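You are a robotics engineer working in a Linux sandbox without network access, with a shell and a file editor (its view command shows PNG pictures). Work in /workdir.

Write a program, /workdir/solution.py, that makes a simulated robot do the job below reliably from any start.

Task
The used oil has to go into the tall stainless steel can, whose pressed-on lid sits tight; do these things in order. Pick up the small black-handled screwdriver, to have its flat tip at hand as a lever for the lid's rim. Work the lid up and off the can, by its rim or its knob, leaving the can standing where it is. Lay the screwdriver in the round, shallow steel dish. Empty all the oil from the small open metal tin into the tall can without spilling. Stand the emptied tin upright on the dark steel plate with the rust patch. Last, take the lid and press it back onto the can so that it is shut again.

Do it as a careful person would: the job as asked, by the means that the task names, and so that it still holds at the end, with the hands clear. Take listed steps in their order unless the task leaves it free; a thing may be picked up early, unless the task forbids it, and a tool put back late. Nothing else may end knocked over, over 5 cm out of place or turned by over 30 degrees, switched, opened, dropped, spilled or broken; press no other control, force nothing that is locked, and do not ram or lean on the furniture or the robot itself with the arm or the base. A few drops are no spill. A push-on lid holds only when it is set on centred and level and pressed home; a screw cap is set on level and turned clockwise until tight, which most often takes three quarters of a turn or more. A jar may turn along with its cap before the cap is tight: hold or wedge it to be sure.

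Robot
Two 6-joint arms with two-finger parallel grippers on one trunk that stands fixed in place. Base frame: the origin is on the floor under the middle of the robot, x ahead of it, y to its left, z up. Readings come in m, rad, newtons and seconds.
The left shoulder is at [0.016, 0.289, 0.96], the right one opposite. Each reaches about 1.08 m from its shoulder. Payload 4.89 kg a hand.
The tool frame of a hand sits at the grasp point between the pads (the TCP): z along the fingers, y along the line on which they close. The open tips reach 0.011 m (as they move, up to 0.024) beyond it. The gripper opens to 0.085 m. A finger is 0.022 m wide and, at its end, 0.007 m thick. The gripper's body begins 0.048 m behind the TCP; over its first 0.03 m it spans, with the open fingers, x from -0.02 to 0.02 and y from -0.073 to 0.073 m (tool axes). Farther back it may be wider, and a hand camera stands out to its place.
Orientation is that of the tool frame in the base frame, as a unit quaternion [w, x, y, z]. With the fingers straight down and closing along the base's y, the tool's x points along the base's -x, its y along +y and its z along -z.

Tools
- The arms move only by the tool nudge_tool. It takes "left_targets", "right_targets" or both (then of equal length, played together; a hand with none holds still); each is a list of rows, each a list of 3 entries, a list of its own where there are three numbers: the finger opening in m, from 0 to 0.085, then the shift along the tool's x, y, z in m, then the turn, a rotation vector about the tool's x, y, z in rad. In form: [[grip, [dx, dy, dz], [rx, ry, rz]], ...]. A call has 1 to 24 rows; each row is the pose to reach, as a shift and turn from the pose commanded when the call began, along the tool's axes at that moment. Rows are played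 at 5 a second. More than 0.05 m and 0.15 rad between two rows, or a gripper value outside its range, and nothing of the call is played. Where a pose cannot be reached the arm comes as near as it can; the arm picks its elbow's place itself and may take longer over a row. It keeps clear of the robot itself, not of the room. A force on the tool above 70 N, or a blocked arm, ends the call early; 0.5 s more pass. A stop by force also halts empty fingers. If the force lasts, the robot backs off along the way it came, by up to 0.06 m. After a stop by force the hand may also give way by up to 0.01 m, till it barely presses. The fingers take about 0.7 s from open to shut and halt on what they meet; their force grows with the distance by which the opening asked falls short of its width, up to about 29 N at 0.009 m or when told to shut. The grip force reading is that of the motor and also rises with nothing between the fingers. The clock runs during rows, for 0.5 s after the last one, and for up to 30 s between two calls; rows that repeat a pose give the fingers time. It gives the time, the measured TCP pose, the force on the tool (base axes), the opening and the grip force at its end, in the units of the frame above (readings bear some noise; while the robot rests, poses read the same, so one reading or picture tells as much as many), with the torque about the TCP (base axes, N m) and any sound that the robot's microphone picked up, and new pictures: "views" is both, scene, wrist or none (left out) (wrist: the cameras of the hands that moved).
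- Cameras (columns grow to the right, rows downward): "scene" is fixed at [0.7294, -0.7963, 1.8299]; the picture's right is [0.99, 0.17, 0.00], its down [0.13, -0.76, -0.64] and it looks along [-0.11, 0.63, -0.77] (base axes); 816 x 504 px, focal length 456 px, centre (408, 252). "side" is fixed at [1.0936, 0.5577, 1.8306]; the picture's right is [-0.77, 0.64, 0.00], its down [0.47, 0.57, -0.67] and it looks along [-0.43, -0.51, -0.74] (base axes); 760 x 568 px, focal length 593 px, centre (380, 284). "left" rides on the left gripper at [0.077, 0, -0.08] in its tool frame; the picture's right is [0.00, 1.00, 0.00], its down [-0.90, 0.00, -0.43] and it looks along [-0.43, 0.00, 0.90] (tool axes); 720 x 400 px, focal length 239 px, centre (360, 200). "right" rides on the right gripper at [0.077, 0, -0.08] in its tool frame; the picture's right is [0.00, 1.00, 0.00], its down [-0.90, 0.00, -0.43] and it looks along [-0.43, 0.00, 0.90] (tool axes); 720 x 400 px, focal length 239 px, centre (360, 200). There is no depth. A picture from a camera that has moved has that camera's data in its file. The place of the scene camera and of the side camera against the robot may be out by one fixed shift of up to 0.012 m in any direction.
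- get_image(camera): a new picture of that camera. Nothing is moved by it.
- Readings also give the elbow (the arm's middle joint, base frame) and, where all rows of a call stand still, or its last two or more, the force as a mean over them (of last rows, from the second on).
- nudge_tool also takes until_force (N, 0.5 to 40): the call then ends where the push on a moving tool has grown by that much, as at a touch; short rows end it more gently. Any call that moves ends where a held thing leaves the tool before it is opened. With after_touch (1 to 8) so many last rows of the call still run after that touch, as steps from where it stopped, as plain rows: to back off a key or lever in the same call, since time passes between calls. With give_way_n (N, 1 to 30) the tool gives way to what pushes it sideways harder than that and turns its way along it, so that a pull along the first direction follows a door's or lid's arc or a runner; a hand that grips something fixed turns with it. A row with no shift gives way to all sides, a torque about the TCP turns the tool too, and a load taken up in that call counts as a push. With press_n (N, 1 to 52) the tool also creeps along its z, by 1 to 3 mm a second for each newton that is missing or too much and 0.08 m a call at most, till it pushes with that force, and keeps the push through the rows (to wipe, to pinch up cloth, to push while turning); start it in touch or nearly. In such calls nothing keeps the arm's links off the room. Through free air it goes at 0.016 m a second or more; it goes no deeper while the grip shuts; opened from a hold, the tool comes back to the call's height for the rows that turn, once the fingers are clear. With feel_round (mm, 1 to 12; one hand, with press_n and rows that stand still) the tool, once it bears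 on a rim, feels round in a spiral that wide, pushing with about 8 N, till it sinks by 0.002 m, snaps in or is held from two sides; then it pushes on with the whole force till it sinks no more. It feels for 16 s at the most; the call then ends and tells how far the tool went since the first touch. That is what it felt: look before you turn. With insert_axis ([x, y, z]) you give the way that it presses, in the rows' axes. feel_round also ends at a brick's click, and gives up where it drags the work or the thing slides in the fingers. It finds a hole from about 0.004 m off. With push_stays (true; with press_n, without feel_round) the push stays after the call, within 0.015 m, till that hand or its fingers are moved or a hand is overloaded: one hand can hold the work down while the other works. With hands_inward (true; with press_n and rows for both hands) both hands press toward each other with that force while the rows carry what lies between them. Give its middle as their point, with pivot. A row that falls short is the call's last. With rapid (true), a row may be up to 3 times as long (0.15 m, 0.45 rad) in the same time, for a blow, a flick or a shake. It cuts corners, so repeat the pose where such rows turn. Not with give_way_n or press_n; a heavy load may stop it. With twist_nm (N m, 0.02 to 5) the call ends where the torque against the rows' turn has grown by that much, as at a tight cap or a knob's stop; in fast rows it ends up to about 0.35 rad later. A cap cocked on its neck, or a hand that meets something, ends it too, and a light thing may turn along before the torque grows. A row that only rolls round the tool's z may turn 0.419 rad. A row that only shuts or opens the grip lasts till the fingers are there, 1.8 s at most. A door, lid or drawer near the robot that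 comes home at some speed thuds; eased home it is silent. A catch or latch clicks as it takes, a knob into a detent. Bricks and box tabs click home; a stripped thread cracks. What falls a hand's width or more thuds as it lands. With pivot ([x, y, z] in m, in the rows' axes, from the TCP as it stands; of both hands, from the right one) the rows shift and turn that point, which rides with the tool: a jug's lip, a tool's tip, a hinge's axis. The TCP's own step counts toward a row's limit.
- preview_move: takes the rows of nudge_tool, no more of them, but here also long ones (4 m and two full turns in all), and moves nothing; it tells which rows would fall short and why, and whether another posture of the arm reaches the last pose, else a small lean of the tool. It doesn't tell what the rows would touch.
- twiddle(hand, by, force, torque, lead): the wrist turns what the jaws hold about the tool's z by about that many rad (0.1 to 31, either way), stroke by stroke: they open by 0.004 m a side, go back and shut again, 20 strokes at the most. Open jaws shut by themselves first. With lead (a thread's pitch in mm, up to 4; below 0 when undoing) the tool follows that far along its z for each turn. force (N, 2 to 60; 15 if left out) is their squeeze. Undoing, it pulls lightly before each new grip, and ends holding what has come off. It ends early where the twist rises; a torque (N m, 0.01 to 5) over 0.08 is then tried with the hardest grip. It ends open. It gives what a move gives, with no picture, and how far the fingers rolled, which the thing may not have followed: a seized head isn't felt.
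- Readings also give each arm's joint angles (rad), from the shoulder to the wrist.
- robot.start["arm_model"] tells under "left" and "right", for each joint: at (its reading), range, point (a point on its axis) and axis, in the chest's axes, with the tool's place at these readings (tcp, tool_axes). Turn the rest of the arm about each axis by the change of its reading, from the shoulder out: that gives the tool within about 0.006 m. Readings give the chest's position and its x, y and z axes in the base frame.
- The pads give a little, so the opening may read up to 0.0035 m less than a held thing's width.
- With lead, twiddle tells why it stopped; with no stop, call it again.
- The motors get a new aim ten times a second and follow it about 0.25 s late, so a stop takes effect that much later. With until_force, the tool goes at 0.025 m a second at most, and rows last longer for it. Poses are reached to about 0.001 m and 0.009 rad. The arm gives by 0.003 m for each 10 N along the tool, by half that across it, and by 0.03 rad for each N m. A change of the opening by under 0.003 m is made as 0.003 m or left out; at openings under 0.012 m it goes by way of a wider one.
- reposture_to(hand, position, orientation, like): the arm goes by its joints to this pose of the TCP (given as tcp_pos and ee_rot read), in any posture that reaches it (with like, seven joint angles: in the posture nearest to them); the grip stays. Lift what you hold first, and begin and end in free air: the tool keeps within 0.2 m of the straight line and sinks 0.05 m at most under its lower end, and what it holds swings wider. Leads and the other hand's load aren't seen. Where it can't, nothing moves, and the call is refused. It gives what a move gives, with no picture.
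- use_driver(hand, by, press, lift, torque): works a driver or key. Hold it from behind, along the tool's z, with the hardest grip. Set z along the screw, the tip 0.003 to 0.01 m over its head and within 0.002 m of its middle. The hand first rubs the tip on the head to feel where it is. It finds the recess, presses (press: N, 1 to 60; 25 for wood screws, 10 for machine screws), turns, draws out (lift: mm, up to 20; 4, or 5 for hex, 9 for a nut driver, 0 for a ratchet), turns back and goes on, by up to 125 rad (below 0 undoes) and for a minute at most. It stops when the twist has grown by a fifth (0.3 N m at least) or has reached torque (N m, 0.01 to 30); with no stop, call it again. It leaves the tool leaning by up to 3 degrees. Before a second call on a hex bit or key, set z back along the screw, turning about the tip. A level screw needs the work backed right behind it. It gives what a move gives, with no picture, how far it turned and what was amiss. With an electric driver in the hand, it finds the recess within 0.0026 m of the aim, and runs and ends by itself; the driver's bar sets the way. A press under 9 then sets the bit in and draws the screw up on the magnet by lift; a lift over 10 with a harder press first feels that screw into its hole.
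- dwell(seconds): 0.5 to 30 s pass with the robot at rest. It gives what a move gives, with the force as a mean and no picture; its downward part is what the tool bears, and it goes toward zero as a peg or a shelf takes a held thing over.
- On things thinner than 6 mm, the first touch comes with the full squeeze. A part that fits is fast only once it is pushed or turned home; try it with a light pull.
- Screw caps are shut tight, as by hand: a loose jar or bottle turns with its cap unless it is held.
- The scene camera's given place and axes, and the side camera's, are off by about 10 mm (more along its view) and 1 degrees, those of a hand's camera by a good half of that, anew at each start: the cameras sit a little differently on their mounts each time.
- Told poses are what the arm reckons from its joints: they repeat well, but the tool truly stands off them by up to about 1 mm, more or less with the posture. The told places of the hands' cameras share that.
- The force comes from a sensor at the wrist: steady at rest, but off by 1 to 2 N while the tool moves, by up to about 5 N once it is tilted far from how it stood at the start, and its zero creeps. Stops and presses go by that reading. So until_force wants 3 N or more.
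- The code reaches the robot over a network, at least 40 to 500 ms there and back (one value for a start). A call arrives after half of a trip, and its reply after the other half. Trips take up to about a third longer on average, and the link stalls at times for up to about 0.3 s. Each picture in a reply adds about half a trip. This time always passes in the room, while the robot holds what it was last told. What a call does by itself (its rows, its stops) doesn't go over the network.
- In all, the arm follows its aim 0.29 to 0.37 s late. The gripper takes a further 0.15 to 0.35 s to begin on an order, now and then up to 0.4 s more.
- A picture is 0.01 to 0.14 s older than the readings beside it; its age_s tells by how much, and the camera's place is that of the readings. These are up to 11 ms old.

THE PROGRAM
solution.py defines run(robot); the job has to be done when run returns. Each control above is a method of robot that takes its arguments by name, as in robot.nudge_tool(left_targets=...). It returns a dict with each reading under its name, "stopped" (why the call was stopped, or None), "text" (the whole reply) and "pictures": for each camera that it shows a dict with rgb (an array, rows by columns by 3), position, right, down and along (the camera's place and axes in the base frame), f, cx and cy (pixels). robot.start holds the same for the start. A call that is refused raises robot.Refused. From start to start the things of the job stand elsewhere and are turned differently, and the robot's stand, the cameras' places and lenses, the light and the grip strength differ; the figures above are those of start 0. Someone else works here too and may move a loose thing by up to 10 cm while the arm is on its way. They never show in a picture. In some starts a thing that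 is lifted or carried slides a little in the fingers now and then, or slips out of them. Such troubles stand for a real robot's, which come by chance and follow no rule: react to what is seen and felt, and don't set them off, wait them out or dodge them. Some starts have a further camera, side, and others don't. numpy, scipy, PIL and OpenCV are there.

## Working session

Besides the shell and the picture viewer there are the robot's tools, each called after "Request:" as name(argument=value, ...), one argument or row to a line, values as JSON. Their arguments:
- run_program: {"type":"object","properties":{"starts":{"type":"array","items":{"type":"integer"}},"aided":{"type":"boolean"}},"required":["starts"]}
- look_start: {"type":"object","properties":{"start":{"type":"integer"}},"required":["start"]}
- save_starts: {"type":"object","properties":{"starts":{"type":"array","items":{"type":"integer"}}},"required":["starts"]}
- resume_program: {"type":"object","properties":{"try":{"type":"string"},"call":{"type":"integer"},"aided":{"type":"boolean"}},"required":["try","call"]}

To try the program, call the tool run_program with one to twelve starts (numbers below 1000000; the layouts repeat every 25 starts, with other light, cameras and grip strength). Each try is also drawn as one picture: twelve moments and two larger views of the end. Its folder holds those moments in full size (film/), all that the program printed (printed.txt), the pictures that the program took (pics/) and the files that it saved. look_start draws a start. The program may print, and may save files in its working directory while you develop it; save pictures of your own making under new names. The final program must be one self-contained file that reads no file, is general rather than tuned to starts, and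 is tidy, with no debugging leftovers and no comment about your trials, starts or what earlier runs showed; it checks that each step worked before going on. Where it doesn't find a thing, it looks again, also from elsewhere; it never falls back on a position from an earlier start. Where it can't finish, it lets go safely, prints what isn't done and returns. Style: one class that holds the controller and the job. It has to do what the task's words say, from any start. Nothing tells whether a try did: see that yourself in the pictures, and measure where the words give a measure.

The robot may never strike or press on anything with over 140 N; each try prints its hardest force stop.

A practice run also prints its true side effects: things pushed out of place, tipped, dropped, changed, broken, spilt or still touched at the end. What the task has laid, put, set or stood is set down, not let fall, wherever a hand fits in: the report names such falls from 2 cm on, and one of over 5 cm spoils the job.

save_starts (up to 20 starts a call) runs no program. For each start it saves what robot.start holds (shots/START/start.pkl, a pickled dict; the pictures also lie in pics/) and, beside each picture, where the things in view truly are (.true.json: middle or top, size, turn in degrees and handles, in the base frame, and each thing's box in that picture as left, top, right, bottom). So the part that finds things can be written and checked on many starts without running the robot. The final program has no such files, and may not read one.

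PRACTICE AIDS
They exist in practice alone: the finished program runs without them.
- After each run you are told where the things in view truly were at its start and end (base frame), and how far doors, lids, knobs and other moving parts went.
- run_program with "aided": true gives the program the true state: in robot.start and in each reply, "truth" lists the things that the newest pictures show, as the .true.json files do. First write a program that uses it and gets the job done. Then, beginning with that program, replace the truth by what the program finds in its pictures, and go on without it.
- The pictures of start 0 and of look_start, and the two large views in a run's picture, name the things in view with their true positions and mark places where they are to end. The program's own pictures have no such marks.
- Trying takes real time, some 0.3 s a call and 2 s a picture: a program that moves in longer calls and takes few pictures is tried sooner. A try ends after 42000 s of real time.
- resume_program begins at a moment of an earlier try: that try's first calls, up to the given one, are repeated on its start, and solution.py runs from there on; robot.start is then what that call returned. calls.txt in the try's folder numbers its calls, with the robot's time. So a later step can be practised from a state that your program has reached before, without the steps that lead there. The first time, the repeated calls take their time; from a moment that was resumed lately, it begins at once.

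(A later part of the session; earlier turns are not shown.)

Request:
run_program(
  starts=[1,2,3,4,6,7,8,9,10,12,13,14],
  aided=true,
)

```text
start 1: the program ran to its end; ended at 201 s after 116 calls; force stops 0; side effects: none; picture: runs/031_start1/film.png
truly, at the start (base frame, m): small screwdriver middle [0.633, -0.141, 0.886], turned -12.0 degrees; stainless rag can middle [0.689, 0.021, 0.971], turned 3.0 degrees; steel parts dish middle [0.799, -0.501, 0.901], turned 0.0 degrees; open oil tin middle [0.579, 0.173, 0.901], turned 166.0 degrees; rusty steel plate middle [0.599, 0.387, 0.885], turned -73.0 degrees; rag can lid middle [0.689, 0.021, 1.064], turned 3.0 degrees
truly, at the end (base frame, m): small screwdriver middle [0.799, -0.5, 0.9], turned -6.0 degrees; stainless rag can middle [0.693, 0.018, 0.971], turned -2.0 degrees; steel parts dish middle [0.799, -0.501, 0.901], turned 0.0 degrees; open oil tin middle [0.579, 0.173, 0.901], turned 166.0 degrees; rusty steel plate middle [0.599, 0.387, 0.885], turned -73.0 degrees; rag can lid middle [0.639, -0.38, 0.902], turned -22.0 degrees; aluminium workpiece middle [0.53, -0.765, 1.023], turned -90.0 degrees; vice jaw middle [0.518, -0.763, 0.955], slid to -0.0004 (shut -0.036, open 0.07); vice handle middle [0.424, -0.762, 0.933], turned to -39.4 degrees (shut 0.0, open 360.0)
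truly, parts that move: vice jaw slides from -36 (shut) to 70 (open) mm: -0.4 at the start, -0.4 to -0.4 on the way, -0.4 at the end; lamp lower arm turns from -10 (shut) to 14 (open) degrees: -0 at the start, -0 to -0 on the way, -0 at the end; vice handle turns from 0 (shut) to 360 (open) degrees: -39.4 at the start, -39.4 to -39.4 on the way, -39.4 at the end; vice tommy bar slides from 0 (shut) to 132 (open) mm: -0 at the start, -0 to -0 on the way, -0 at the end
Trouble with laying the screwdriver in the dish: there is no safe way to look at the screwdriver.
Trouble with laying the screwdriver in the dish: there is no safe way to take the screwdriver.
Trouble with laying the screwdriver in the dish: there is no safe way to take the screwdriver.
Trouble with laying the screwdriver in the dish: there is no safe way to take the screwdriver.
Trouble with laying the screwdriver in the dish: there is no safe way to take the screwdriver.
Not done: laying the screwdriver in the dish, pouring the oil, standing the tin on the plate, shutting the can.

start 2: the program ran to its end; ended at 305 s after 151 calls; force stops 2, the hardest at 70 N; side effects: none; picture: runs/031_start2/film.png
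truly, at the start (base frame, m): small screwdriver middle [0.764, -0.205, 0.886], turned 144.0 degrees; stainless rag can middle [0.804, 0.1, 0.971], turned -8.0 degrees; steel parts dish middle [0.749, -0.534, 0.901], turned -166.0 degrees; open oil tin middle [0.727, 0.278, 0.901], turned -26.0 degrees; rusty steel plate middle [0.817, 0.539, 0.885], turned 74.0 degrees; rag can lid middle [0.804, 0.1, 1.064], turned -8.0 degrees
truly, at the end (base frame, m): small screwdriver middle [0.749, -0.534, 0.9], turned -9.0 degrees; stainless rag can middle [0.813, 0.095, 0.971], turned -5.0 degrees; steel parts dish middle [0.749, -0.534, 0.901], turned -166.0 degrees; open oil tin middle [0.727, 0.278, 0.901], turned -26.0 degrees; rusty steel plate middle [0.817, 0.539, 0.885], turned 74.0 degrees; rag can lid middle [0.698, -0.078, 0.902], turned -20.0 degrees; aluminium workpiece middle [0.58, -0.765, 1.023], turned -90.0 degrees; vice jaw middle [0.568, -0.763, 0.955], slid to -0.0004 (shut -0.036, open 0.07); vice handle middle [0.474, -0.762, 0.933], turned to -33.0 degrees (shut 0.0, open 360.0)
truly, parts that move: vice jaw slides from -36 (shut) to 70 (open) mm: -0.4 at the start, -0.4 to -0.4 on the way, -0.4 at the end; vice handle turns from 0 (shut) to 360 (open) degrees: -39.4 at the start, -39.4 to -33 on the way, -33 at the end; vice tommy bar slides from 0 (shut) to 132 (open) mm: -0 at the start, -0 to -0 on the way, -0 at the end; grinder spindle turns from 0 (shut) to 360 (open) degrees: 0 at the start, 0 to 0 on the way, 0 at the end; throttle lever turns from 0 (shut) to 10 (open) degrees: -0 at the start, -0 to -0 on the way, -0 at the end
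Trouble with laying the screwdriver in the dish: the screwdriver is not in the dish.
Trouble with laying the screwdriver in the dish: stopped in row 13 (right hand): the force on the tool passed its limit at 70 N (the readings are from after the stop); the commanded pose is now the measured one.
Trouble with laying the screwdriver in the dish: stopped in row 16 (right hand): the force on the tool passed its limit at 70 N (the readings are from after the stop); the commanded pose is now the measured one.
Trouble with laying the screwdriver in the dish: the right hand did not get where it was sent.
Trouble with laying the screwdriver in the dish: the fingers missed the screwdriver.
Not done: laying the screwdriver in the dish, pouring the oil, standing the tin on the plate, shutting the can.

start 3: the program ran to its end; ended at 379 s after 210 calls; force stops 0; side effects: none; picture: runs/031_start3/film.png
truly, at the start (base frame, m): small screwdriver middle [0.61, -0.34, 0.886], turned 40.0 degrees; stainless rag can middle [0.71, 0.01, 0.971], turned -106.0 degrees; steel parts dish middle [0.621, -0.497, 0.901], turned -121.0 degrees; open oil tin middle [0.621, 0.227, 0.901], turned 53.0 degrees; rusty steel plate middle [0.683, 0.39, 0.885], turned 27.0 degrees; rag can lid middle [0.71, 0.01, 1.064], turned -106.0 degrees
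truly, at the end (base frame, m): small screwdriver middle [0.621, -0.496, 0.9], turned -8.0 degrees; stainless rag can middle [0.717, 0.005, 0.971], turned -106.0 degrees; steel parts dish middle [0.621, -0.497, 0.901], turned -121.0 degrees; open oil tin middle [0.621, 0.227, 0.901], turned 53.0 degrees; rusty steel plate middle [0.683, 0.39, 0.885], turned 27.0 degrees; rag can lid middle [0.639, -0.179, 0.902], turned -121.0 degrees; aluminium workpiece middle [0.53, -0.765, 1.023], turned -90.0 degrees; vice jaw middle [0.518, -0.763, 0.955], slid to -0.0004 (shut -0.036, open 0.07)
truly, parts that move: lamp lower arm turns from -10 (shut) to 14 (open) degrees: -0 at the start, -0 to -0 on the way, -0 at the end; vice jaw slides from -36 (shut) to 70 (open) mm: -0.4 at the start, -0.4 to -0.4 on the way, -0.4 at the end; vice tommy bar slides from 0 (shut) to 132 (open) mm: -0 at the start, -0 to -0 on the way, -0 at the end; vice handle turns from 0 (shut) to 360 (open) degrees: -39.4 at the start, -39.4 to -39.4 on the way, -39.4 at the end
Trouble with laying the screwdriver in the dish: the screwdriver is not in the dish.
Trouble with laying the screwdriver in the dish: the fingers missed the screwdriver.
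Trouble with laying the screwdriver in the dish: the fingers missed the screwdriver.
Trouble with laying the screwdriver in the dish: the fingers missed the screwdriver.
Trouble with laying the screwdriver in the dish: the screwdriver is not in the dish.
Not done: laying the screwdriver in the dish, pouring the oil, standing the tin on the plate, shutting the can.

start 4: the program ran to its end; ended at 325 s after 149 calls; force stops 0; side effects: none; picture: runs/031_start4/film.png
truly, at the start (base frame, m): small screwdriver middle [0.664, -0.06, 0.886], turned -173.0 degrees; stainless rag can middle [0.706, 0.235, 0.971], turned -139.0 degrees; steel parts dish middle [0.699, -0.345, 0.901], turned 125.0 degrees; open oil tin middle [0.617, 0.039, 0.901], turned 22.0 degrees; rusty steel plate middle [0.651, 0.422, 0.885], turned -146.0 degrees; rag can lid middle [0.706, 0.235, 1.064], turned -139.0 degrees
truly, at the end (base frame, m): small screwdriver middle [0.701, -0.345, 0.9], turned -173.0 degrees; stainless rag can middle [0.709, 0.231, 0.971], turned -139.0 degrees; steel parts dish middle [0.699, -0.345, 0.901], turned 125.0 degrees; open oil tin middle [0.649, 0.422, 0.911], turned 56.0 degrees; rusty steel plate middle [0.651, 0.422, 0.885], turned -146.0 degrees; rag can lid middle [0.709, 0.231, 1.064], turned -141.0 degrees; aluminium workpiece middle [0.53, -0.715, 1.023], turned -90.0 degrees; vice jaw middle [0.518, -0.713, 0.955], slid to -0.0004 (shut -0.036, open 0.07); vice handle middle [0.424, -0.712, 0.933], turned to -39.4 degrees (shut 0.0, open 360.0); vice tommy bar middle [0.421, -0.67, 0.882], slid to -0.0 (shut 0.0, open 0.132)
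truly, parts that move: vice jaw slides from -36 (shut) to 70 (open) mm: -0.4 at the start, -0.4 to -0.4 on the way, -0.4 at the end; lamp lower arm turns from -10 (shut) to 14 (open) degrees: -0 at the start, -0 to -0 on the way, -0 at the end; vice handle turns from 0 (shut) to 360 (open) degrees: -39.4 at the start, -39.4 to -39.4 on the way, -39.4 at the end; vice tommy bar slides from 0 (shut) to 132 (open) mm: -0 at the start, -0 to -0 on the way, -0 at the end
The job is done.

start 6: the program ran to its end; ended at 323 s after 147 calls; force stops 0; side effects: none; picture: runs/031_start6/film.png
truly, at the start (base frame, m): small screwdriver middle [0.642, -0.138, 0.886], turned 151.0 degrees; stainless rag can middle [0.733, 0.11, 0.971], turned -11.0 degrees; steel parts dish middle [0.765, -0.448, 0.901], turned 25.0 degrees; open oil tin middle [0.694, 0.376, 0.901], turned 27.0 degrees; rusty steel plate middle [0.657, 0.56, 0.885], turned 87.0 degrees; rag can lid middle [0.733, 0.11, 1.064], turned -11.0 degrees
truly, at the end (base frame, m): small screwdriver middle [0.766, -0.449, 0.9], turned -3.0 degrees; stainless rag can middle [0.733, 0.107, 0.971], turned -8.0 degrees; steel parts dish middle [0.765, -0.448, 0.901], turned 25.0 degrees; open oil tin middle [0.655, 0.561, 0.911], turned 45.0 degrees; rusty steel plate middle [0.657, 0.56, 0.885], turned 87.0 degrees; rag can lid middle [0.733, 0.107, 1.064], turned -9.0 degrees; aluminium workpiece middle [0.58, -0.715, 1.023], turned -90.0 degrees; vice jaw middle [0.568, -0.713, 0.955], slid to -0.0004 (shut -0.036, open 0.07); vice handle middle [0.474, -0.712, 0.933], turned to -39.4 degrees (shut 0.0, open 360.0); vice tommy bar middle [0.471, -0.67, 0.882], slid to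 -0.0 (shut 0.0, open 0.132)
truly, parts that move: vice jaw slides from -36 (shut) to 70 (open) mm: -0.4 at the start, -0.4 to -0.4 on the way, -0.4 at the end; vice handle turns from 0 (shut) to 360 (open) degrees: -39.4 at the start, -39.4 to -39.4 on the way, -39.4 at the end; vice tommy bar slides from 0 (shut) to 132 (open) mm: -0 at the start, -0 to -0 on the way, -0 at the end
The job is done.

start 7: the program ran to its end; ended at 343 s after 188 calls; force stops 0; side effects: none; picture: runs/031_start7/film.png
truly, at the start (base frame, m): small screwdriver middle [0.68, -0.138, 0.886], turned 20.0 degrees; stainless rag can middle [0.743, -0.019, 0.971], turned -138.0 degrees; steel parts dish middle [0.702, -0.391, 0.901], turned 45.0 degrees; open oil tin middle [0.758, 0.187, 0.901], turned -89.0 degrees; rusty steel plate middle [0.711, 0.383, 0.885], turned 172.0 degrees; rag can lid middle [0.743, -0.019, 1.064], turned -138.0 degrees
truly, at the end (base frame, m): small screwdriver middle [0.792, -0.104, 0.887], turned 24.0 degrees; stainless rag can middle [0.767, -0.039, 0.971], turned -136.0 degrees; steel parts dish middle [0.702, -0.391, 0.901], turned 45.0 degrees; open oil tin middle [0.758, 0.187, 0.901], turned -89.0 degrees; rusty steel plate middle [0.711, 0.383, 0.885], turned 172.0 degrees; rag can lid middle [0.766, -0.039, 1.064], turned -137.0 degrees; aluminium workpiece middle [0.58, -0.765, 1.023], turned -90.0 degrees; vice jaw middle [0.568, -0.763, 0.955], slid to -0.0004 (shut -0.036, open 0.07); vice handle middle [0.474, -0.762, 0.933], turned to -39.4 degrees (shut 0.0, open 360.0)
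truly, parts that move: vice jaw slides from -36 (shut) to 70 (open) mm: -0.4 at the start, -0.4 to -0.4 on the way, -0.4 at the end; vice handle turns from 0 (shut) to 360 (open) degrees: -39.4 at the start, -39.4 to -39.4 on the way, -39.4 at the end
Trouble with taking the lid off: the lid is still fast.
Trouble with taking the lid off: the lid is still fast.
Trouble with taking the lid off: the blade did not find the lid.
The right hand is not clear: the screwdriver slipped out of the right hand.
Trouble with taking the lid off: the fingers missed the screwdriver.
Trouble with taking the lid off: the fingers missed the screwdriver.
Not done: taking the lid off, laying the screwdriver in the dish, pouring the oil, standing the tin on the plate, shutting the can.

start 8: the program ran to its end; ended at 302 s after 141 calls; force stops 0; side effects: none; picture: runs/031_start8/film.png
truly, at the start (base frame, m): small screwdriver middle [0.658, -0.043, 0.886], turned 125.0 degrees; stainless rag can middle [0.794, 0.124, 0.971], turned 20.0 degrees; steel parts dish middle [0.651, -0.238, 0.901], turned 152.0 degrees; open oil tin middle [0.605, 0.04, 0.901], turned -1.0 degrees; rusty steel plate middle [0.7, 0.447, 0.885], turned 45.0 degrees; rag can lid middle [0.794, 0.124, 1.064], turned 20.0 degrees
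truly, at the end (base frame, m): small screwdriver middle [0.65, -0.238, 0.9], turned 17.0 degrees; stainless rag can middle [0.797, 0.121, 0.971], turned 20.0 degrees; steel parts dish middle [0.651, -0.238, 0.901], turned 152.0 degrees; open oil tin middle [0.699, 0.446, 0.911], turned 36.0 degrees; rusty steel plate middle [0.7, 0.447, 0.885], turned 45.0 degrees; rag can lid middle [0.797, 0.121, 1.064], turned 21.0 degrees; aluminium workpiece middle [0.53, -0.715, 1.023], turned -90.0 degrees; vice jaw middle [0.518, -0.713, 0.955], slid to -0.0004 (shut -0.036, open 0.07); vice handle middle [0.424, -0.712, 0.933], turned to -39.4 degrees (shut 0.0, open 360.0); vice tommy bar middle [0.421, -0.67, 0.882], slid to -0.0 (shut 0.0, open 0.132)
truly, parts that move: vice jaw slides from -36 (shut) to 70 (open) mm: -0.4 at the start, -0.4 to -0.4 on the way, -0.4 at the end; lamp lower arm turns from -10 (shut) to 14 (open) degrees: -0 at the start, -0 to -0 on the way, -0 at the end; vice handle turns from 0 (shut) to 360 (open) degrees: -39.4 at the start, -39.4 to -39.4 on the way, -39.4 at the end; vice tommy bar slides from 0 (shut) to 132 (open) mm: -0 at the start, -0 to -0 on the way, -0 at the end
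The job is done.

start 9: the program ran to its end; ended at 330 s after 146 calls; force stops 0; side effects: none; picture: runs/031_start9/film.png
truly, at the start (base frame, m): small screwdriver middle [0.742, -0.104, 0.886], turned -16.0 degrees; stainless rag can middle [0.799, 0.018, 0.971], turned 170.0 degrees; steel parts dish middle [0.779, -0.432, 0.901], turned -120.0 degrees; open oil tin middle [0.733, 0.192, 0.901], turned -17.0 degrees; rusty steel plate middle [0.754, 0.52, 0.885], turned -66.0 degrees; rag can lid middle [0.799, 0.018, 1.064], turned 170.0 degrees
truly, at the end (base frame, m): small screwdriver middle [0.78, -0.429, 0.901], turned 179.0 degrees; stainless rag can middle [0.801, 0.013, 0.971], turned 173.0 degrees; steel parts dish middle [0.779, -0.432, 0.901], turned -120.0 degrees; open oil tin middle [0.751, 0.519, 0.911], turned 10.0 degrees; rusty steel plate middle [0.754, 0.52, 0.885], turned -66.0 degrees; rag can lid middle [0.801, 0.013, 1.064], turned 170.0 degrees; aluminium workpiece middle [0.58, -0.765, 1.023], turned -90.0 degrees; vice jaw middle [0.568, -0.763, 0.955], slid to -0.0004 (shut -0.036, open 0.07); vice handle middle [0.474, -0.762, 0.933], turned to -39.4 degrees (shut 0.0, open 360.0)
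truly, parts that move: vice jaw slides from -36 (shut) to 70 (open) mm: -0.4 at the start, -0.4 to -0.4 on the way, -0.4 at the end; vice handle turns from 0 (shut) to 360 (open) degrees: -39.4 at the start, -39.4 to -39.4 on the way, -39.4 at the end
The job is done.

start 10: the program ran to its end; ended at 604 s after 271 calls; force stops 0; side effects: none; picture: runs/031_start10/film.png
truly, at the start (base frame, m): small screwdriver middle [0.74, -0.075, 0.886], turned 57.0 degrees; stainless rag can middle [0.796, 0.16, 0.971], turned 10.0 degrees; steel parts dish middle [0.73, -0.347, 0.901], turned 80.0 degrees; open oil tin middle [0.644, 0.247, 0.901], turned 32.0 degrees; rusty steel plate middle [0.815, 0.513, 0.885], turned -74.0 degrees; rag can lid middle [0.796, 0.16, 1.064], turned 10.0 degrees
truly, at the end (base frame, m): small screwdriver middle [0.73, -0.348, 0.9], turned 6.0 degrees; stainless rag can middle [0.819, 0.145, 0.971], turned 18.0 degrees; steel parts dish middle [0.73, -0.347, 0.901], turned 80.0 degrees; open oil tin middle [0.814, 0.512, 0.911], turned 56.0 degrees; rusty steel plate middle [0.815, 0.513, 0.885], turned -74.0 degrees; rag can lid middle [0.819, 0.145, 1.064], turned 19.0 degrees; aluminium workpiece middle [0.58, -0.715, 1.023], turned -90.0 degrees; vice jaw middle [0.568, -0.713, 0.955], slid to -0.0004 (shut -0.036, open 0.07); vice handle middle [0.474, -0.712, 0.933], turned to -39.4 degrees (shut 0.0, open 360.0); vice tommy bar middle [0.471, -0.67, 0.882], slid to -0.0 (shut 0.0, open 0.132)
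truly, parts that move: vice jaw slides from -36 (shut) to 70 (open) mm: -0.4 at the start, -0.4 to -0.4 on the way, -0.4 at the end; vice handle turns from 0 (shut) to 360 (open) degrees: -39.4 at the start, -39.4 to -39.4 on the way, -39.4 at the end; vice tommy bar slides from 0 (shut) to 132 (open) mm: -0 at the start, -0 to -0 on the way, -0 at the end
Trouble with taking the lid off: the lid is still fast.
Trouble with taking the lid off: the lid is still fast.
The job is done.

start 12: the program ran to its end; ended at 359 s after 175 calls; force stops 0; side effects: none; picture: runs/031_start12/film.png
truly, at the start (base frame, m): small screwdriver middle [0.695, -0.218, 0.886], turned -162.0 degrees; stainless rag can middle [0.79, -0.003, 0.971], turned -72.0 degrees; steel parts dish middle [0.759, -0.519, 0.901], turned -48.0 degrees; open oil tin middle [0.709, 0.207, 0.901], turned -169.0 degrees; rusty steel plate middle [0.687, 0.549, 0.885], turned 20.0 degrees; rag can lid middle [0.79, -0.003, 1.064], turned -72.0 degrees
truly, at the end (base frame, m): small screwdriver middle [0.756, -0.52, 0.9], turned 172.0 degrees; stainless rag can middle [0.793, -0.006, 0.971], turned -71.0 degrees; steel parts dish middle [0.759, -0.519, 0.901], turned -48.0 degrees; open oil tin middle [0.684, 0.549, 0.911], turned -134.0 degrees; rusty steel plate middle [0.687, 0.549, 0.885], turned 20.0 degrees; rag can lid middle [0.793, -0.006, 1.064], turned -76.0 degrees; aluminium workpiece middle [0.58, -0.765, 1.023], turned -90.0 degrees; vice jaw middle [0.568, -0.763, 0.955], slid to -0.0004 (shut -0.036, open 0.07); vice handle middle [0.474, -0.762, 0.933], turned to -39.4 degrees (shut 0.0, open 360.0)
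truly, parts that move: vice jaw slides from -36 (shut) to 70 (open) mm: -0.4 at the start, -0.4 to -0.4 on the way, -0.4 at the end; vice handle turns from 0 (shut) to 360 (open) degrees: -39.4 at the start, -39.4 to -39.4 on the way, -39.4 at the end
Trouble with taking the lid off: the lid slipped out of the left hand.
Trouble with standing the tin on the plate: the tin slipped out of the left hand.
The job is done.

start 13: the program ran to its end; ended at 371 s after 144 calls; force stops 0; side effects: none; picture: runs/031_start13/film.png
truly, at the start (base frame, m): small screwdriver middle [0.698, -0.159, 0.886], turned -95.0 degrees; stainless rag can middle [0.774, -0.01, 0.971], turned -78.0 degrees; steel parts dish middle [0.693, -0.343, 0.901], turned -156.0 degrees; open oil tin middle [0.647, 0.195, 0.901], turned 64.0 degrees; rusty steel plate middle [0.703, 0.503, 0.885], turned 49.0 degrees; rag can lid middle [0.774, -0.01, 1.064], turned -78.0 degrees
truly, at the end (base frame, m): small screwdriver middle [0.695, -0.344, 0.9], turned -173.0 degrees; stainless rag can middle [0.773, -0.014, 0.971], turned -76.0 degrees; steel parts dish middle [0.693, -0.343, 0.901], turned -156.0 degrees; open oil tin middle [0.701, 0.503, 0.911], turned 107.0 degrees; rusty steel plate middle [0.703, 0.503, 0.885], turned 49.0 degrees; rag can lid middle [0.773, -0.014, 1.064], turned -76.0 degrees; aluminium workpiece middle [0.58, -0.715, 1.023], turned -90.0 degrees; vice jaw middle [0.568, -0.712, 0.955], slid to -0.0004 (shut -0.036, open 0.07); vice handle middle [0.474, -0.712, 0.933], turned to -39.4 degrees (shut 0.0, open 360.0); vice tommy bar middle [0.471, -0.67, 0.882], slid to -0.0 (shut 0.0, open 0.132)
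truly, parts that move: vice jaw slides from -36 (shut) to 70 (open) mm: -0.4 at the start, -0.4 to -0.4 on the way, -0.4 at the end; vice handle turns from 0 (shut) to 360 (open) degrees: -39.4 at the start, -39.4 to -39.4 on the way, -39.4 at the end; vice tommy bar slides from 0 (shut) to 132 (open) mm: -0 at the start, -0 to -0 on the way, -0 at the end
The job is done.

start 14: the program ran to its end; ended at 477 s after 259 calls; force stops 0; side effects: none; picture: runs/031_start14/film.png
truly, at the start (base frame, m): small screwdriver middle [0.719, -0.207, 0.886], turned 97.0 degrees; stainless rag can middle [0.884, 0.038, 0.971], turned 175.0 degrees; steel parts dish middle [0.757, -0.433, 0.901], turned 139.0 degrees; open oil tin middle [0.72, 0.074, 0.901], turned 96.0 degrees; rusty steel plate middle [0.811, 0.405, 0.885], turned -41.0 degrees; rag can lid middle [0.884, 0.038, 1.064], turned 175.0 degrees
truly, at the end (base frame, m): small screwdriver middle [0.744, -0.099, 0.887], turned 25.0 degrees; stainless rag can middle [0.922, 0.015, 0.971], turned 178.0 degrees; steel parts dish middle [0.757, -0.433, 0.901], turned 139.0 degrees; open oil tin middle [0.72, 0.074, 0.901], turned 96.0 degrees; rusty steel plate middle [0.811, 0.405, 0.885], turned -41.0 degrees; rag can lid middle [0.921, 0.015, 1.065], turned 178.0 degrees
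truly, parts that move: vice jaw slides from -36 (shut) to 70 (open) mm: -0.4 at the start, -0.4 to -0.4 on the way, -0.4 at the end
Trouble with taking the lid off: the lid is still fast.
Trouble with taking the lid off: the lid is still fast.
Trouble with taking the lid off: the lid is still fast.
Trouble with taking the lid off: the lid is still fast.
Trouble with taking the lid off: there is no safe way to look at the lid.
Not done: taking the lid off, laying the screwdriver in the dish, pouring the oil, standing the tin on the plate, shutting the can.
```

```bash
cd /workdir; for n in 1 2 3 4 6 7 8 9 10 12 13 14; do echo "== $n"; grep -E "lever|heard" runs/031_start$n/log.txt | awk '{$1="";printf "%s |",$0} END{print ""}' | sed "s/\['heard: //g; s/'\]//g; s/lever //g"; done
```

```text
== 1
 120 1.0413 0.007 | pop | snap | 120 1.0413 0.008 | 120 1.0413 0.009 | pop |
== 2
 120 1.042 0.007 | pop | snap | 120 1.042 0.008 | pop | snap | 120 1.042 0.009 | 120 1.042 0.011 | pop |
== 3
 120 1.0417 0.007 | pop | snap | 120 1.0417 0.008 | pop | snap | 120 1.0417 0.009 | pop | snap | 120 1.0417 0.011 | pop |
== 4
 120 1.041 0.007 | pop | snap | 120 1.041 0.008 | pop | snap |
== 6
 120 1.0408 0.007 | pop | snap |
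== 7
 120 1.0409 0.007 | pop | snap | 120 1.0409 0.008 | 120 1.0409 0.009 | 120 1.0409 0.011 | 120 1.0444 0.007 | 120 1.0444 0.008 | 120 1.0444 0.009 | 120 1.0444 0.011 | thud |
== 8
 120 1.0409 0.007 | pop | snap |
== 9
 120 1.0418 0.007 | pop | snap |
== 10
 120 1.0415 0.007 | pop | snap | 120 1.0415 0.008 | 120 1.0415 0.009 | 120 1.0415 0.011 | 120 1.0419 0.007 | 120 1.0419 0.008 | 120 1.0419 0.009 | 120 1.0419 0.011 | 120 1.0426 0.007 | 120 1.0426 0.008 | 120 1.0426 0.009 | pop | snap |
== 12
 120 1.0413 0.007 | pop | thud | thud | snap |
== 13
 120 1.0414 0.007 | pop | snap |
== 14
 120 1.0414 0.007 | pop | snap | 120 1.0414 0.008 | pop | snap | 120 1.0414 0.009 | 120 1.0414 0.011 | 120 1.0433 0.007 | 120 1.0433 0.008 | 120 1.0433 0.009 | 120 1.0433 0.011 | 120 1.0444 0.007 | 120 1.0444 0.008 | 120 1.0444 0.009 | 120 1.0444 0.011 | 120 1.0447 0.007 | 120 1.0447 0.008 | 120 1.0447 0.009 | 120 1.0447 0.011 |
```

```bash
cd /workdir && grep -vE "see|Fz" runs/031_start7/log.txt | cut -c1-175 | head -70
```

```text
57.4 took screwdriver [ 0.6739 -0.1393  0.9048] 0.0128 F0 -0.2
80.7 lever 120 1.0409 0.007
82.7 r u -59.3 v  0.5 z 1035.0 e  0.0  0.0 F  -1.6  -0.2   0.2 | l u  47.5 v -0.4 z 1032.2 e  0.0  0.0 F   0.8   0.2  -0.1 | gap 12.8
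84.2 r u -59.0 v  0.1 z 1040.0 e  0.3 -0.6 F  -1.0  -0.8  -2.7 | l u  47.6 v -0.4 z 1032.5 e  0.1  0.3 F   1.7   0.1   0.0 | gap 12.8
85.8 r u -59.5 v -0.5 z 1040.1 e -6.9 -0.3 F -18.5  -0.6  -1.5 | l u  46.6 v -1.0 z 1031.9 e  6.1  1.9 F  19.2   2.2   2.9 | gap 12.8
87.1 r u -59.0 v -0.3 z 1040.5 e -6.3  0.1 F -18.1  -1.3  -2.4 | l u  46.8 v -1.1 z 1031.9 e  6.2  1.9 F  19.5   2.2   2.9 | gap 12.8
87.1     ['heard: pop']
88.3 r u -58.7 v -0.4 z 1040.4 e -6.0 -0.1 F -17.9  -1.4  -3.3 | l u  46.9 v -1.1 z 1031.9 e  6.3  1.9 F  19.7   2.0   3.6 | gap 12.8
88.3     ['heard: snap']
90.3 r u -58.8 v -0.1 z 1041.0 e -0.3  0.4 F  -3.8  -1.0  -1.2 | l u  47.5 v -1.8 z 1034.3 e  0.7 -1.2 F   4.8   0.5  -2.4 | gap 12.8
92.4 r u -64.2 v  0.8 z 1035.5 e  1.1  0.3 F   0.2  -0.3  -0.1 | l u  53.8 v -1.1 z 1032.0 e -0.1  0.0 F   0.4   0.0   0.0 | gap 12.8
92.4 lever 120 1.0409 0.008
93.9 r u -59.0 v  0.3 z 1034.9 e  0.0  0.0 F   0.2  -0.1   0.3 | l u  48.5 v -1.4 z 1031.6 e  0.0  0.0 F   1.4   1.4   0.0 | gap 12.8
95.4 r u -59.0 v  0.3 z 1040.8 e -0.1  0.2 F  -0.7   0.3  -1.3 | l u  48.4 v -1.2 z 1031.7 e -0.0  0.1 F   1.1   0.1  -0.2 | gap 12.8
97.0 r u -59.7 v -0.2 z 1040.8 e -8.2  0.5 F -20.7  -1.5  -0.6 | l u  46.3 v -2.0 z 1031.3 e  5.8  1.3 F  21.5   2.8   0.7 | gap 12.8
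98.2 r u -59.4 v -0.6 z 1040.8 e -7.9  0.5 F -21.5  -1.2  -1.6 | l u  46.4 v -2.3 z 1031.4 e  6.0  1.4 F  21.8   2.4   0.4 | gap 12.8
99.5 r u -59.6 v -0.4 z 1040.6 e -8.1  0.1 F -21.8  -2.1  -1.4 | l u  46.4 v -2.3 z 1031.4 e  6.0  1.4 F  22.4   2.3   0.4 | gap 12.8
100.7 r u -59.5 v  0.1 z 1040.1 e -8.0 -0.1 F -21.0  -2.3  -1.3 | l u  46.4 v -2.3 z 1031.4 e  6.0  1.4 F  22.1   2.3   0.7 | gap 12.8
101.9 r u -59.8 v -0.0 z 1040.4 e -8.2  0.1 F -20.2  -2.1  -1.7 | l u  46.2 v -2.4 z 1031.5 e  5.7  1.5 F  21.3   1.9   0.9 | gap 12.8
103.2 r u -59.2 v -0.3 z 1040.1 e -7.5 -0.2 F -20.6  -1.1  -1.2 | l u  46.4 v -2.6 z 1031.5 e  5.9  1.5 F  21.5   1.3   0.9 | gap 12.8
104.6 r u -59.4 v -0.0 z 1039.9 e -7.7 -0.3 F -18.8  -1.2  -1.7 | l u  46.3 v -2.8 z 1031.7 e  5.8  1.7 F  20.2   1.2   0.8 | gap 12.8
106.6 r u -59.4 v  0.6 z 1040.3 e -0.6 -0.5 F  -3.9  -1.0  -1.3 | l u  46.8 v -3.3 z 1034.7 e  0.5 -0.8 F   3.7   0.3  -3.1 | gap 12.8
108.7 r u -64.7 v  1.3 z 1035.6 e  0.9  0.3 F   0.4  -0.5  -0.2 | l u  52.9 v -2.9 z 1032.4 e -0.4  0.4 F  -0.2  -0.1  -0.1 | gap 12.8
108.7 lever 120 1.0409 0.009
110.3 r u -59.2 v  1.4 z 1035.1 e  0.0  0.0 F   0.0   0.0   0.2 | l u  46.7 v -3.0 z 1032.0 e  0.0  0.0 F   1.9  -0.2  -0.2 | gap 12.8
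111.7 r u -59.4 v  1.2 z 1041.1 e -0.3  0.3 F   0.0  -0.6  -1.0 | l u  46.6 v -3.0 z 1032.1 e -0.1  0.1 F   1.7  -0.4  -0.8 | gap 12.8
113.3 r u -60.5 v  0.6 z 1041.0 e -9.9  0.6 F -23.8   0.1   0.2 | l u  45.0 v -3.6 z 1031.7 e  7.3  1.7 F  23.8   1.2   2.1 | gap 12.8
114.9 r u -60.1 v  0.8 z 1040.4 e -9.3  0.1 F -24.3  -1.0  -0.4 | l u  45.1 v -3.7 z 1031.7 e  7.3  1.7 F  24.1   1.2   2.1 | gap 12.8
116.1 r u -60.3 v  0.5 z 1040.4 e -9.5  0.1 F -23.6  -0.6  -0.4 | l u  45.0 v -3.8 z 1031.7 e  7.3  1.7 F  24.1   1.0   2.2 | gap 12.8
117.3 r u -59.9 v  0.3 z 1040.4 e -9.1  0.3 F -24.1  -0.3  -1.3 | l u  45.1 v -3.8 z 1031.7 e  7.4  1.7 F  24.1   1.1   2.4 | gap 12.8
118.6 r u -60.1 v  0.6 z 1039.8 e -9.2 -0.4 F -23.5  -0.4  -0.8 | l u  44.9 v -3.7 z 1031.7 e  7.2  1.7 F  24.0   0.7   1.7 | gap 12.8
119.8 r u -60.1 v  1.0 z 1039.7 e -9.0 -0.3 F -22.7  -0.7  -1.5 | l u  44.9 v -3.7 z 1031.7 e  7.2  1.7 F  23.3   0.8   2.0 | gap 12.8
121.0 r u -60.3 v  0.7 z 1039.4 e -9.3 -0.7 F -21.8  -0.4  -1.8 | l u  44.5 v -4.0 z 1031.7 e  6.8  1.7 F  23.1   1.0   2.0 | gap 13.1
123.1 r u -60.6 v  1.4 z 1040.0 e -1.0 -0.8 F  -4.6  -0.4  -1.5 | l u  44.9 v -3.9 z 1034.1 e  0.4 -1.4 F   4.8  -0.5  -3.3 | gap 12.8
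125.1 r u -66.5 v  1.7 z 1035.2 e  0.0 -0.2 F   0.4  -0.1  -0.1 | l u  51.0 v -4.0 z 1031.8 e -0.6 -0.2 F  -0.1   0.0   0.0 | gap 12.8
125.1 lever 120 1.0409 0.011
126.7 r u -60.3 v  1.7 z 1035.0 e  0.0  0.0 F  -0.1  -0.0  -0.2 | l u  45.1 v -4.0 z 1032.0 e  0.0  0.0 F   1.3  -0.0  -0.7 | gap 12.8
128.2 r u -60.5 v  1.7 z 1041.3 e -0.1  0.5 F   0.0  -0.4  -0.4 | l u  45.2 v -3.9 z 1032.0 e  0.0  0.0 F   1.0   0.2  -0.1 | gap 12.8
129.9 r u -61.3 v  0.8 z 1041.2 e-11.4  0.8 F -28.4  -1.2  -0.2 | l u  42.8 v -4.9 z 1032.0 e  8.7  2.0 F  29.6   2.5   1.1 | gap 12.8
131.1 r u -60.9 v  0.8 z 1040.9 e-10.9  0.5 F -27.0  -0.5  -0.1 | l u  42.7 v -5.0 z 1032.0 e  8.6  2.0 F  28.8   2.1   1.8 | gap 12.8
132.3 r u -61.0 v  0.8 z 1040.4 e-11.0  0.3 F -26.8  -0.9  -0.9 | l u  42.4 v -5.1 z 1031.9 e  8.2  1.9 F  27.3   1.8   1.3 | gap 12.8
133.8 r u -60.9 v  0.8 z 1040.5 e-10.8  0.5 F -27.5  -0.8  -0.7 | l u  42.4 v -5.1 z 1031.9 e  8.2  1.9 F  27.4   1.6   1.4 | gap 12.8
135.1 r u -60.7 v  0.9 z 1040.5 e-10.5  0.4 F -27.1  -1.2  -0.5 | l u  42.3 v -5.1 z 1031.9 e  8.2  1.9 F  27.3   1.8   1.6 | gap 12.8
136.3 r u -60.4 v  1.4 z 1040.0 e-10.1  0.0 F -26.0   0.2  -1.0 | l u  42.2 v -5.2 z 1032.0 e  8.1  2.0 F  26.7   1.4   2.0 | gap 12.8
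137.6 r u -59.5 v  1.9 z 1039.9 e -9.2 -0.2 F -23.6   2.1  -0.1 | l u  41.7 v -5.8 z 1032.1 e  7.6  2.1 F  23.9  -0.3   1.7 | gap 13.1
139.6 r u -59.3 v  3.0 z 1039.8 e -0.6 -1.0 F  -4.0  -0.5  -1.3 | l u  42.4 v -6.2 z 1034.0 e  0.7 -1.5 F   4.1  -0.4  -3.5 | gap 13.1
141.7 r u -65.0 v  3.7 z 1034.6 e  0.5 -0.6 F   0.6  -0.1  -0.2 | l u  48.4 v -5.0 z 1031.9 e -0.3 -0.1 F   0.4   0.2  -0.4 | gap 12.8
>>> Trouble with taking the lid off: the lid is still fast.
172.6 lever 120 1.0444 0.007
174.7 r u -57.3 v -0.1 z 1039.3 e  0.0  0.0 F  -0.2   0.2   0.2 | l u  45.5 v -0.1 z 1032.7 e  0.0  0.0 F   0.3  -0.4  -0.1 | gap 12.8
176.2 r u -57.4 v  0.4 z 1043.6 e -0.2 -0.6 F   0.1  -0.1  -0.5 | l u  45.6 v -0.2 z 1032.1 e  0.0 -0.6 F   0.5  -0.3  -0.6 | gap 12.8
177.8 r u -58.0 v -0.6 z 1043.7 e -7.3 -0.2 F -18.7  -1.0  -0.1 | l u  44.3 v -0.7 z 1031.8 e  5.8  1.8 F  18.6   2.4   2.5 | gap 12.8
179.0 r u -57.5 v -0.8 z 1043.2 e -6.8 -0.7 F -18.3  -0.2  -0.7 | l u  44.4 v -0.9 z 1031.8 e  5.8  1.8 F  18.8   2.7   2.9 | gap 12.8
180.2 r u -57.4 v -0.6 z 1042.6 e -6.8 -1.5 F -17.5  -1.8  -1.6 | l u  44.3 v -0.8 z 1031.8 e  5.7  1.8 F  18.4   2.4   2.7 | gap 12.8
181.5 r u -57.4 v -0.7 z 1041.9 e -6.6 -1.8 F -16.5  -1.8  -2.0 | l u  44.3 v -0.8 z 1031.8 e  5.7  1.8 F  18.1   2.6   2.6 | gap 12.8
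182.7 r u -57.2 v -0.6 z 1041.8 e -6.4 -2.2 F -16.5  -1.4  -3.2 | l u  44.3 v -1.0 z 1031.9 e  5.8  1.9 F  18.1   2.1   2.6 | gap 12.8
184.0 r u -56.9 v -0.5 z 1041.3 e -6.1 -2.5 F -15.9  -0.9  -3.4 | l u  44.1 v -1.1 z 1031.9 e  5.6  1.9 F  17.6   1.7   2.9 | gap 12.8
185.2 r u -56.2 v -0.1 z 1041.3 e -5.2 -2.3 F -15.3   0.1  -3.8 | l u  44.5 v -1.1 z 1031.9 e  6.0  1.9 F  17.2   0.4   5.4 | gap 13.1
187.2 r u -55.2 v  0.2 z 1042.7 e  0.4 -1.4 F  -2.5  -0.7  -1.5 | l u  45.6 v -1.8 z 1034.3 e  1.1 -1.2 F   2.6   0.0  -1.9 | gap 13.1
189.3 r u -61.7 v  0.1 z 1037.4 e  0.7 -1.3 F   1.0   0.2   0.0 | l u  51.7 v -1.6 z 1031.5 e  0.2 -0.5 F  -0.3   0.2  -0.1 | gap 12.8
189.3 lever 120 1.0444 0.008
190.8 r u -56.6 v  1.1 z 1037.6 e  0.0  0.0 F  -1.0  -0.2  -0.7 | l u  45.3 v -1.7 z 1031.5 e  0.0  0.0 F   1.0   0.2  -0.8 | gap 12.8
192.3 r u -56.7 v  0.3 z 1044.4 e -0.1 -0.2 F   0.6  -0.2   0.1 | l u  45.4 v -1.7 z 1031.5 e  0.1  0.0 F   0.4   0.0  -0.3 | gap 12.8
193.9 r u -57.6 v  0.0 z 1044.4 e -8.5  0.2 F -18.9  -0.3  -0.3 | l u  44.0 v -2.1 z 1031.2 e  6.7  1.2 F  20.7   2.7   2.7 | gap 12.8
195.1 r u -57.2 v -0.3 z 1043.6 e -7.9 -0.4 F -19.6  -1.9  -0.6 | l u  43.9 v -2.1 z 1031.2 e  6.6  1.2 F  20.2   2.3   2.9 | gap 12.8
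196.4 r u -56.7 v  0.1 z 1043.3 e -7.5 -0.6 F -18.0  -1.2  -1.6 | l u  43.8 v -2.2 z 1031.2 e  6.5  1.2 F  19.8   2.5   2.5 | gap 12.8
197.6 r u -56.6 v  0.1 z 1042.9 e -7.5 -1.1 F -18.2  -0.3  -2.4 | l u  43.6 v -2.3 z 1031.2 e  6.3  1.2 F  19.6   0.7   2.8 | gap 12.8
198.8 r u -55.9 v  0.7 z 1043.0 e -6.6 -0.8 F -16.6   0.8  -2.9 | l u  43.1 v -2.3 z 1031.4 e  5.8  1.4 F  17.8   0.0   2.8 | gap 13.1
200.1 r u -55.5 v  0.7 z 1042.4 e -6.3 -1.4 F -15.8   1.8  -3.2 | l u  42.9 v -2.6 z 1031.4 e  5.6  1.4 F  17.6  -0.8   3.4 | gap 13.1
201.3 r u -53.6 v  1.6 z 1042.6 e -4.5 -1.2 F -11.9   3.3  -3.1 | l u  42.2 v -3.9 z 1031.2 e  4.9  1.2 F  13.0  -3.0   3.0 | gap 12.8
```

```bash
cd /workdir && for n in 1 2 3 4 6 8 9 10 12 13 14; do echo "== $n"; grep -vE "see|Fz" runs/031_start$n/log.txt | awk '/lever/{c++} c==1' | grep -vE "took|let go|oil|>>>" | sed -n '2,11p' | cut -c1-150 | sed 's/  */ /g; s/ | gap.*//' | grep -B2 -A3 pop; done
```

```text
== 1
83.6 r u -60.6 v -0.9 z 1040.6 e -7.1 -0.3 F -18.7 1.1 -0.4 | l u 48.0 v -0.0 z 1031.7 e 5.8 1.7 F 18.7 2.0 3.4
84.7 r u -60.5 v -1.1 z 1040.5 e -7.0 -0.5 F -18.8 0.4 -1.2 | l u 48.0 v -0.1 z 1031.7 e 5.9 1.7 F 19.4 1.6 3.3
84.7 ['heard: pop']
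85.8 r u -60.4 v -1.3 z 1040.5 e -6.8 -0.3 F -19.7 -0.3 -0.1 | l u 48.2 v -0.3 z 1031.7 e 6.0 1.7 F 19.0 1.5 3.7
85.8 ['heard: snap']
87.7 r u -60.2 v -0.0 z 1040.6 e -0.1 -0.6 F -2.6 -0.8 -1.6 | l u 48.8 v 0.1 z 1034.4 e 0.6 -1.1 F 3.5 1.0 -2.4
== 2
79.9 r u -60.8 v 0.6 z 1041.1 e -0.1 -0.7 F -0.2 -0.1 -2.9 | l u 48.6 v -0.5 z 1032.0 e 0.1 0.1 F -0.4 0.5 0.0
81.5 r u -62.0 v -0.5 z 1041.3 e -8.0 -0.4 F -15.7 -1.2 -2.2 | l u 46.5 v -1.2 z 1031.9 e 5.0 1.9 F 15.6 0.9 2.3
81.5 ['heard: pop']
82.8 r u -61.7 v -0.2 z 1041.1 e -7.6 -0.4 F -15.6 -1.7 -1.9 | l u 46.5 v -1.2 z 1031.9 e 5.0 1.9 F 15.2 0.8 2.4
82.8 ['heard: snap']
84.8 r u -62.0 v 1.0 z 1041.0 e -0.6 -0.7 F -2.2 -0.8 -2.1 | l u 46.9 v -1.4 z 1035.5 e 0.4 0.0 F 2.3 0.6 -3.1
== 3
80.7 r u -61.1 v 0.4 z 1040.7 e -0.1 -0.8 F 0.5 0.6 -2.9 | l u 49.0 v -0.1 z 1032.5 e -0.1 -0.1 F 0.2 -0.0 0.1
82.2 r u -61.8 v -0.3 z 1040.6 e -7.5 -0.5 F -18.4 0.3 -2.4 | l u 47.6 v -0.1 z 1032.3 e 5.5 2.3 F 17.4 1.7 2.8
82.2 ['heard: pop']
83.3 r u -61.2 v -0.8 z 1040.8 e -6.7 -0.3 F -17.4 0.7 -2.4 | l u 47.9 v -0.3 z 1032.3 e 5.8 2.3 F 18.2 1.6 2.6
83.3 ['heard: snap']
85.1 r u -61.2 v 0.0 z 1041.2 e -0.5 -0.0 F -1.9 0.2 -1.4 | l u 48.5 v 0.1 z 1033.9 e 0.6 -1.6 F 2.6 0.2 -1.8
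== 4
85.0 r u -60.2 v -0.4 z 1040.2 e -0.2 -0.8 F -0.2 0.4 -3.4 | l u 49.6 v 0.1 z 1031.8 e -0.0 -0.1 F 0.6 0.5 0.0
86.7 r u -61.0 v -1.8 z 1040.4 e -7.7 -0.5 F -16.9 0.3 -3.0 | l u 48.0 v -0.5 z 1031.9 e 5.3 1.9 F 17.5 0.2 1.5
86.7 ['heard: pop']
88.0 r u -61.2 v -1.6 z 1040.4 e -7.8 -0.2 F -16.3 -0.4 -3.2 | l u 48.0 v -0.4 z 1031.8 e 5.3 1.8 F 16.8 0.5 1.2
88.0 ['heard: snap']
90.0 r u -61.1 v -0.8 z 1040.8 e -0.2 -0.1 F -1.7 -0.6 -2.9 | l u 48.6 v -0.1 z 1035.4 e 0.6 -0.1 F 2.0 1.0 -3.0
== 6
85.4 r u -61.3 v -0.8 z 1039.9 e -7.5 -0.6 F -18.0 -0.2 -2.1 | l u 48.2 v -0.4 z 1031.9 e 5.2 1.9 F 18.6 0.6 2.9
86.6 r u -61.4 v -1.0 z 1039.8 e -7.6 -0.3 F -17.1 0.3 -1.8 | l u 48.1 v -0.4 z 1031.9 e 5.1 1.9 F 17.9 1.0 2.6
86.6 ['heard: pop']
87.9 r u -61.4 v -0.6 z 1039.8 e -7.6 -0.5 F -18.5 -1.4 -1.9 | l u 48.1 v -0.5 z 1031.9 e 5.1 1.9 F 18.4 0.6 2.8
90.0 r u -61.5 v 0.4 z 1041.0 e -0.6 0.2 F -1.4 0.8 -0.3 | l u 48.2 v -0.0 z 1034.9 e 0.0 -0.6 F 2.4 -0.7 -2.2
91.5 r u -61.2 v 0.5 z 1044.8 e -0.2 -0.8 F -2.3 0.0 -1.1 | l u 48.3 v -0.4 z 1040.3 e 0.2 -0.2 F 1.4 -0.1 -1.4
== 8
79.4 r u -60.2 v -0.2 z 1039.9 e 0.1 -0.7 F -0.2 0.4 -3.2 | l u 49.1 v -0.4 z 1033.1 e -0.1 0.0 F 0.9 -0.3 -1.2
81.0 r u -61.3 v -1.1 z 1039.8 e -7.7 -0.6 F -16.9 0.1 -3.1 | l u 47.4 v -0.7 z 1032.9 e 5.2 2.9 F 16.4 0.7 3.9
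81.0 ['heard: pop']
82.3 r u -61.2 v -1.0 z 1040.2 e -7.5 -0.0 F -16.8 0.6 -3.1 | l u 47.4 v -0.7 z 1032.9 e 5.2 2.9 F 16.3 0.6 3.9
84.3 r u -61.3 v -0.3 z 1041.2 e -0.5 0.5 F -1.6 0.2 -0.1 | l u 47.5 v -0.4 z 1034.9 e 0.2 -0.6 F 2.0 -0.5 -3.5
85.8 r u -61.1 v -0.3 z 1045.0 e -0.3 -0.7 F -3.1 1.4 -1.5 | l u 47.9 v -0.2 z 1039.7 e 0.5 -0.8 F 2.5 -0.2 -3.3
== 9
90.2 r u -61.7 v -0.7 z 1041.1 e -7.9 -0.2 F -16.7 0.1 -0.8 | l u 47.5 v -0.4 z 1032.1 e 5.4 2.1 F 16.8 0.7 3.5
91.6 r u -61.4 v -1.1 z 1040.8 e -7.5 -0.5 F -16.3 -0.2 -1.8 | l u 47.4 v -0.6 z 1032.1 e 5.3 2.1 F 16.1 2.3 3.9
91.6 ['heard: pop']
92.9 r u -61.7 v -0.8 z 1040.8 e -7.7 -0.3 F -15.7 -0.6 -0.7 | l u 47.4 v -0.6 z 1032.1 e 5.2 2.1 F 16.0 2.0 4.2
95.0 r u -61.3 v -0.5 z 1041.3 e -0.1 -0.3 F 0.0 -0.4 -0.4 | l u 47.9 v -0.3 z 1035.4 e 0.5 -0.1 F 1.0 -0.1 -0.5
96.5 r u -61.5 v -0.2 z 1046.1 e -0.3 -0.4 F -0.6 -0.1 -0.8 | l u 47.3 v -0.6 z 1040.6 e -0.0 0.1 F 0.5 0.5 -1.0
== 10
95.3 r u -61.5 v -0.3 z 1040.9 e -7.5 -0.3 F -15.2 -0.1 -2.3 | l u 48.3 v -0.9 z 1032.5 e 6.0 2.5 F 15.5 1.9 5.8
96.9 r u -61.3 v -0.4 z 1040.8 e -7.2 -0.4 F -14.9 0.5 -2.1 | l u 48.3 v -1.0 z 1032.4 e 5.9 2.4 F 15.3 1.8 5.7
96.9 ['heard: pop']
98.4 r u -61.2 v -0.4 z 1040.7 e -7.2 -0.4 F -15.6 -0.0 -1.9 | l u 48.3 v -1.0 z 1032.4 e 5.9 2.4 F 15.0 1.3 5.9
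98.4 ['heard: snap']
100.7 r u -60.9 v 0.5 z 1040.7 e -0.0 -0.7 F -2.4 -0.4 -2.4 | l u 48.8 v -0.6 z 1034.3 e 0.6 -1.2 F 2.2 -0.1 -3.2
== 12
81.5 r u -61.2 v -1.2 z 1040.7 e -7.3 -0.1 F -16.3 -1.0 -2.5 | l u 47.8 v -1.1 z 1032.1 e 5.9 2.1 F 17.0 2.6 3.2
82.6 r u -61.7 v -1.3 z 1040.6 e -7.7 -0.3 F -18.2 -0.2 -2.8 | l u 47.2 v -1.1 z 1032.0 e 5.3 2.0 F 18.5 2.4 2.7
82.6 ['heard: pop']
83.7 r u -61.7 v -1.0 z 1040.7 e -7.7 -0.1 F -18.0 -1.3 -2.9 | l u 47.2 v -1.1 z 1032.0 e 5.3 2.0 F 18.7 2.7 2.5
85.6 r u -61.6 v -0.6 z 1041.8 e -0.3 0.7 F -0.5 0.1 -0.4 | l u 47.5 v -1.1 z 1035.4 e 0.4 -0.1 F 0.9 1.6 -2.0
86.9 r u -62.0 v -0.5 z 1045.9 e -0.6 -0.2 F -2.0 -0.1 -1.7 | l u 47.4 v -1.3 z 1040.4 e 0.2 -0.1 F 2.7 0.9 -1.9
== 13
104.6 r u -61.6 v -0.1 z 1040.3 e -0.4 -0.8 F 0.0 0.0 -2.8 | l u 50.4 v -0.2 z 1032.5 e -0.1 0.5 F 0.2 -0.6 0.1
106.5 r u -62.1 v -0.6 z 1040.2 e -7.5 -0.4 F -16.8 -1.4 -3.1 | l u 49.0 v -0.5 z 1032.3 e 5.5 2.3 F 17.3 1.6 2.0
106.5 ['heard: pop']
108.0 r u -61.9 v -0.5 z 1040.5 e -7.3 -0.2 F -17.1 -1.2 -2.6 | l u 49.0 v -0.5 z 1032.3 e 5.5 2.3 F 17.3 1.1 2.4
110.3 r u -61.8 v 1.0 z 1041.6 e -0.3 0.4 F -1.7 0.1 0.0 | l u 49.4 v 0.5 z 1035.7 e 0.5 0.2 F 2.4 -0.7 -1.3
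112.0 r u -61.9 v 0.8 z 1046.2 e -0.4 -0.0 F -0.4 -0.0 -0.8 | l u 49.1 v -0.1 z 1041.3 e 0.1 0.8 F 0.1 -0.3 -0.7
== 14
86.7 r u -59.4 v -0.3 z 1040.8 e -6.9 -0.4 F -17.7 -0.4 -0.3 | l u 46.6 v -0.1 z 1030.7 e 6.1 0.7 F 17.5 2.0 1.3
88.0 r u -59.2 v -0.3 z 1040.7 e -6.7 -0.5 F -16.7 -0.3 -1.3 | l u 46.6 v -0.1 z 1030.7 e 6.1 0.7 F 16.9 1.8 1.8
88.0 ['heard: pop']
89.2 r u -59.2 v -0.7 z 1040.6 e -6.7 -0.7 F -16.3 0.5 -0.8 | l u 46.8 v -0.3 z 1030.7 e 6.3 0.7 F 17.1 1.6 1.7
89.2 ['heard: snap']
91.3 r u -58.2 v -0.3 z 1040.3 e 0.8 -1.1 F -2.4 0.6 -1.2 | l u 48.2 v -0.3 z 1033.7 e 1.5 -1.8 F 2.8 0.1 -2.0
```

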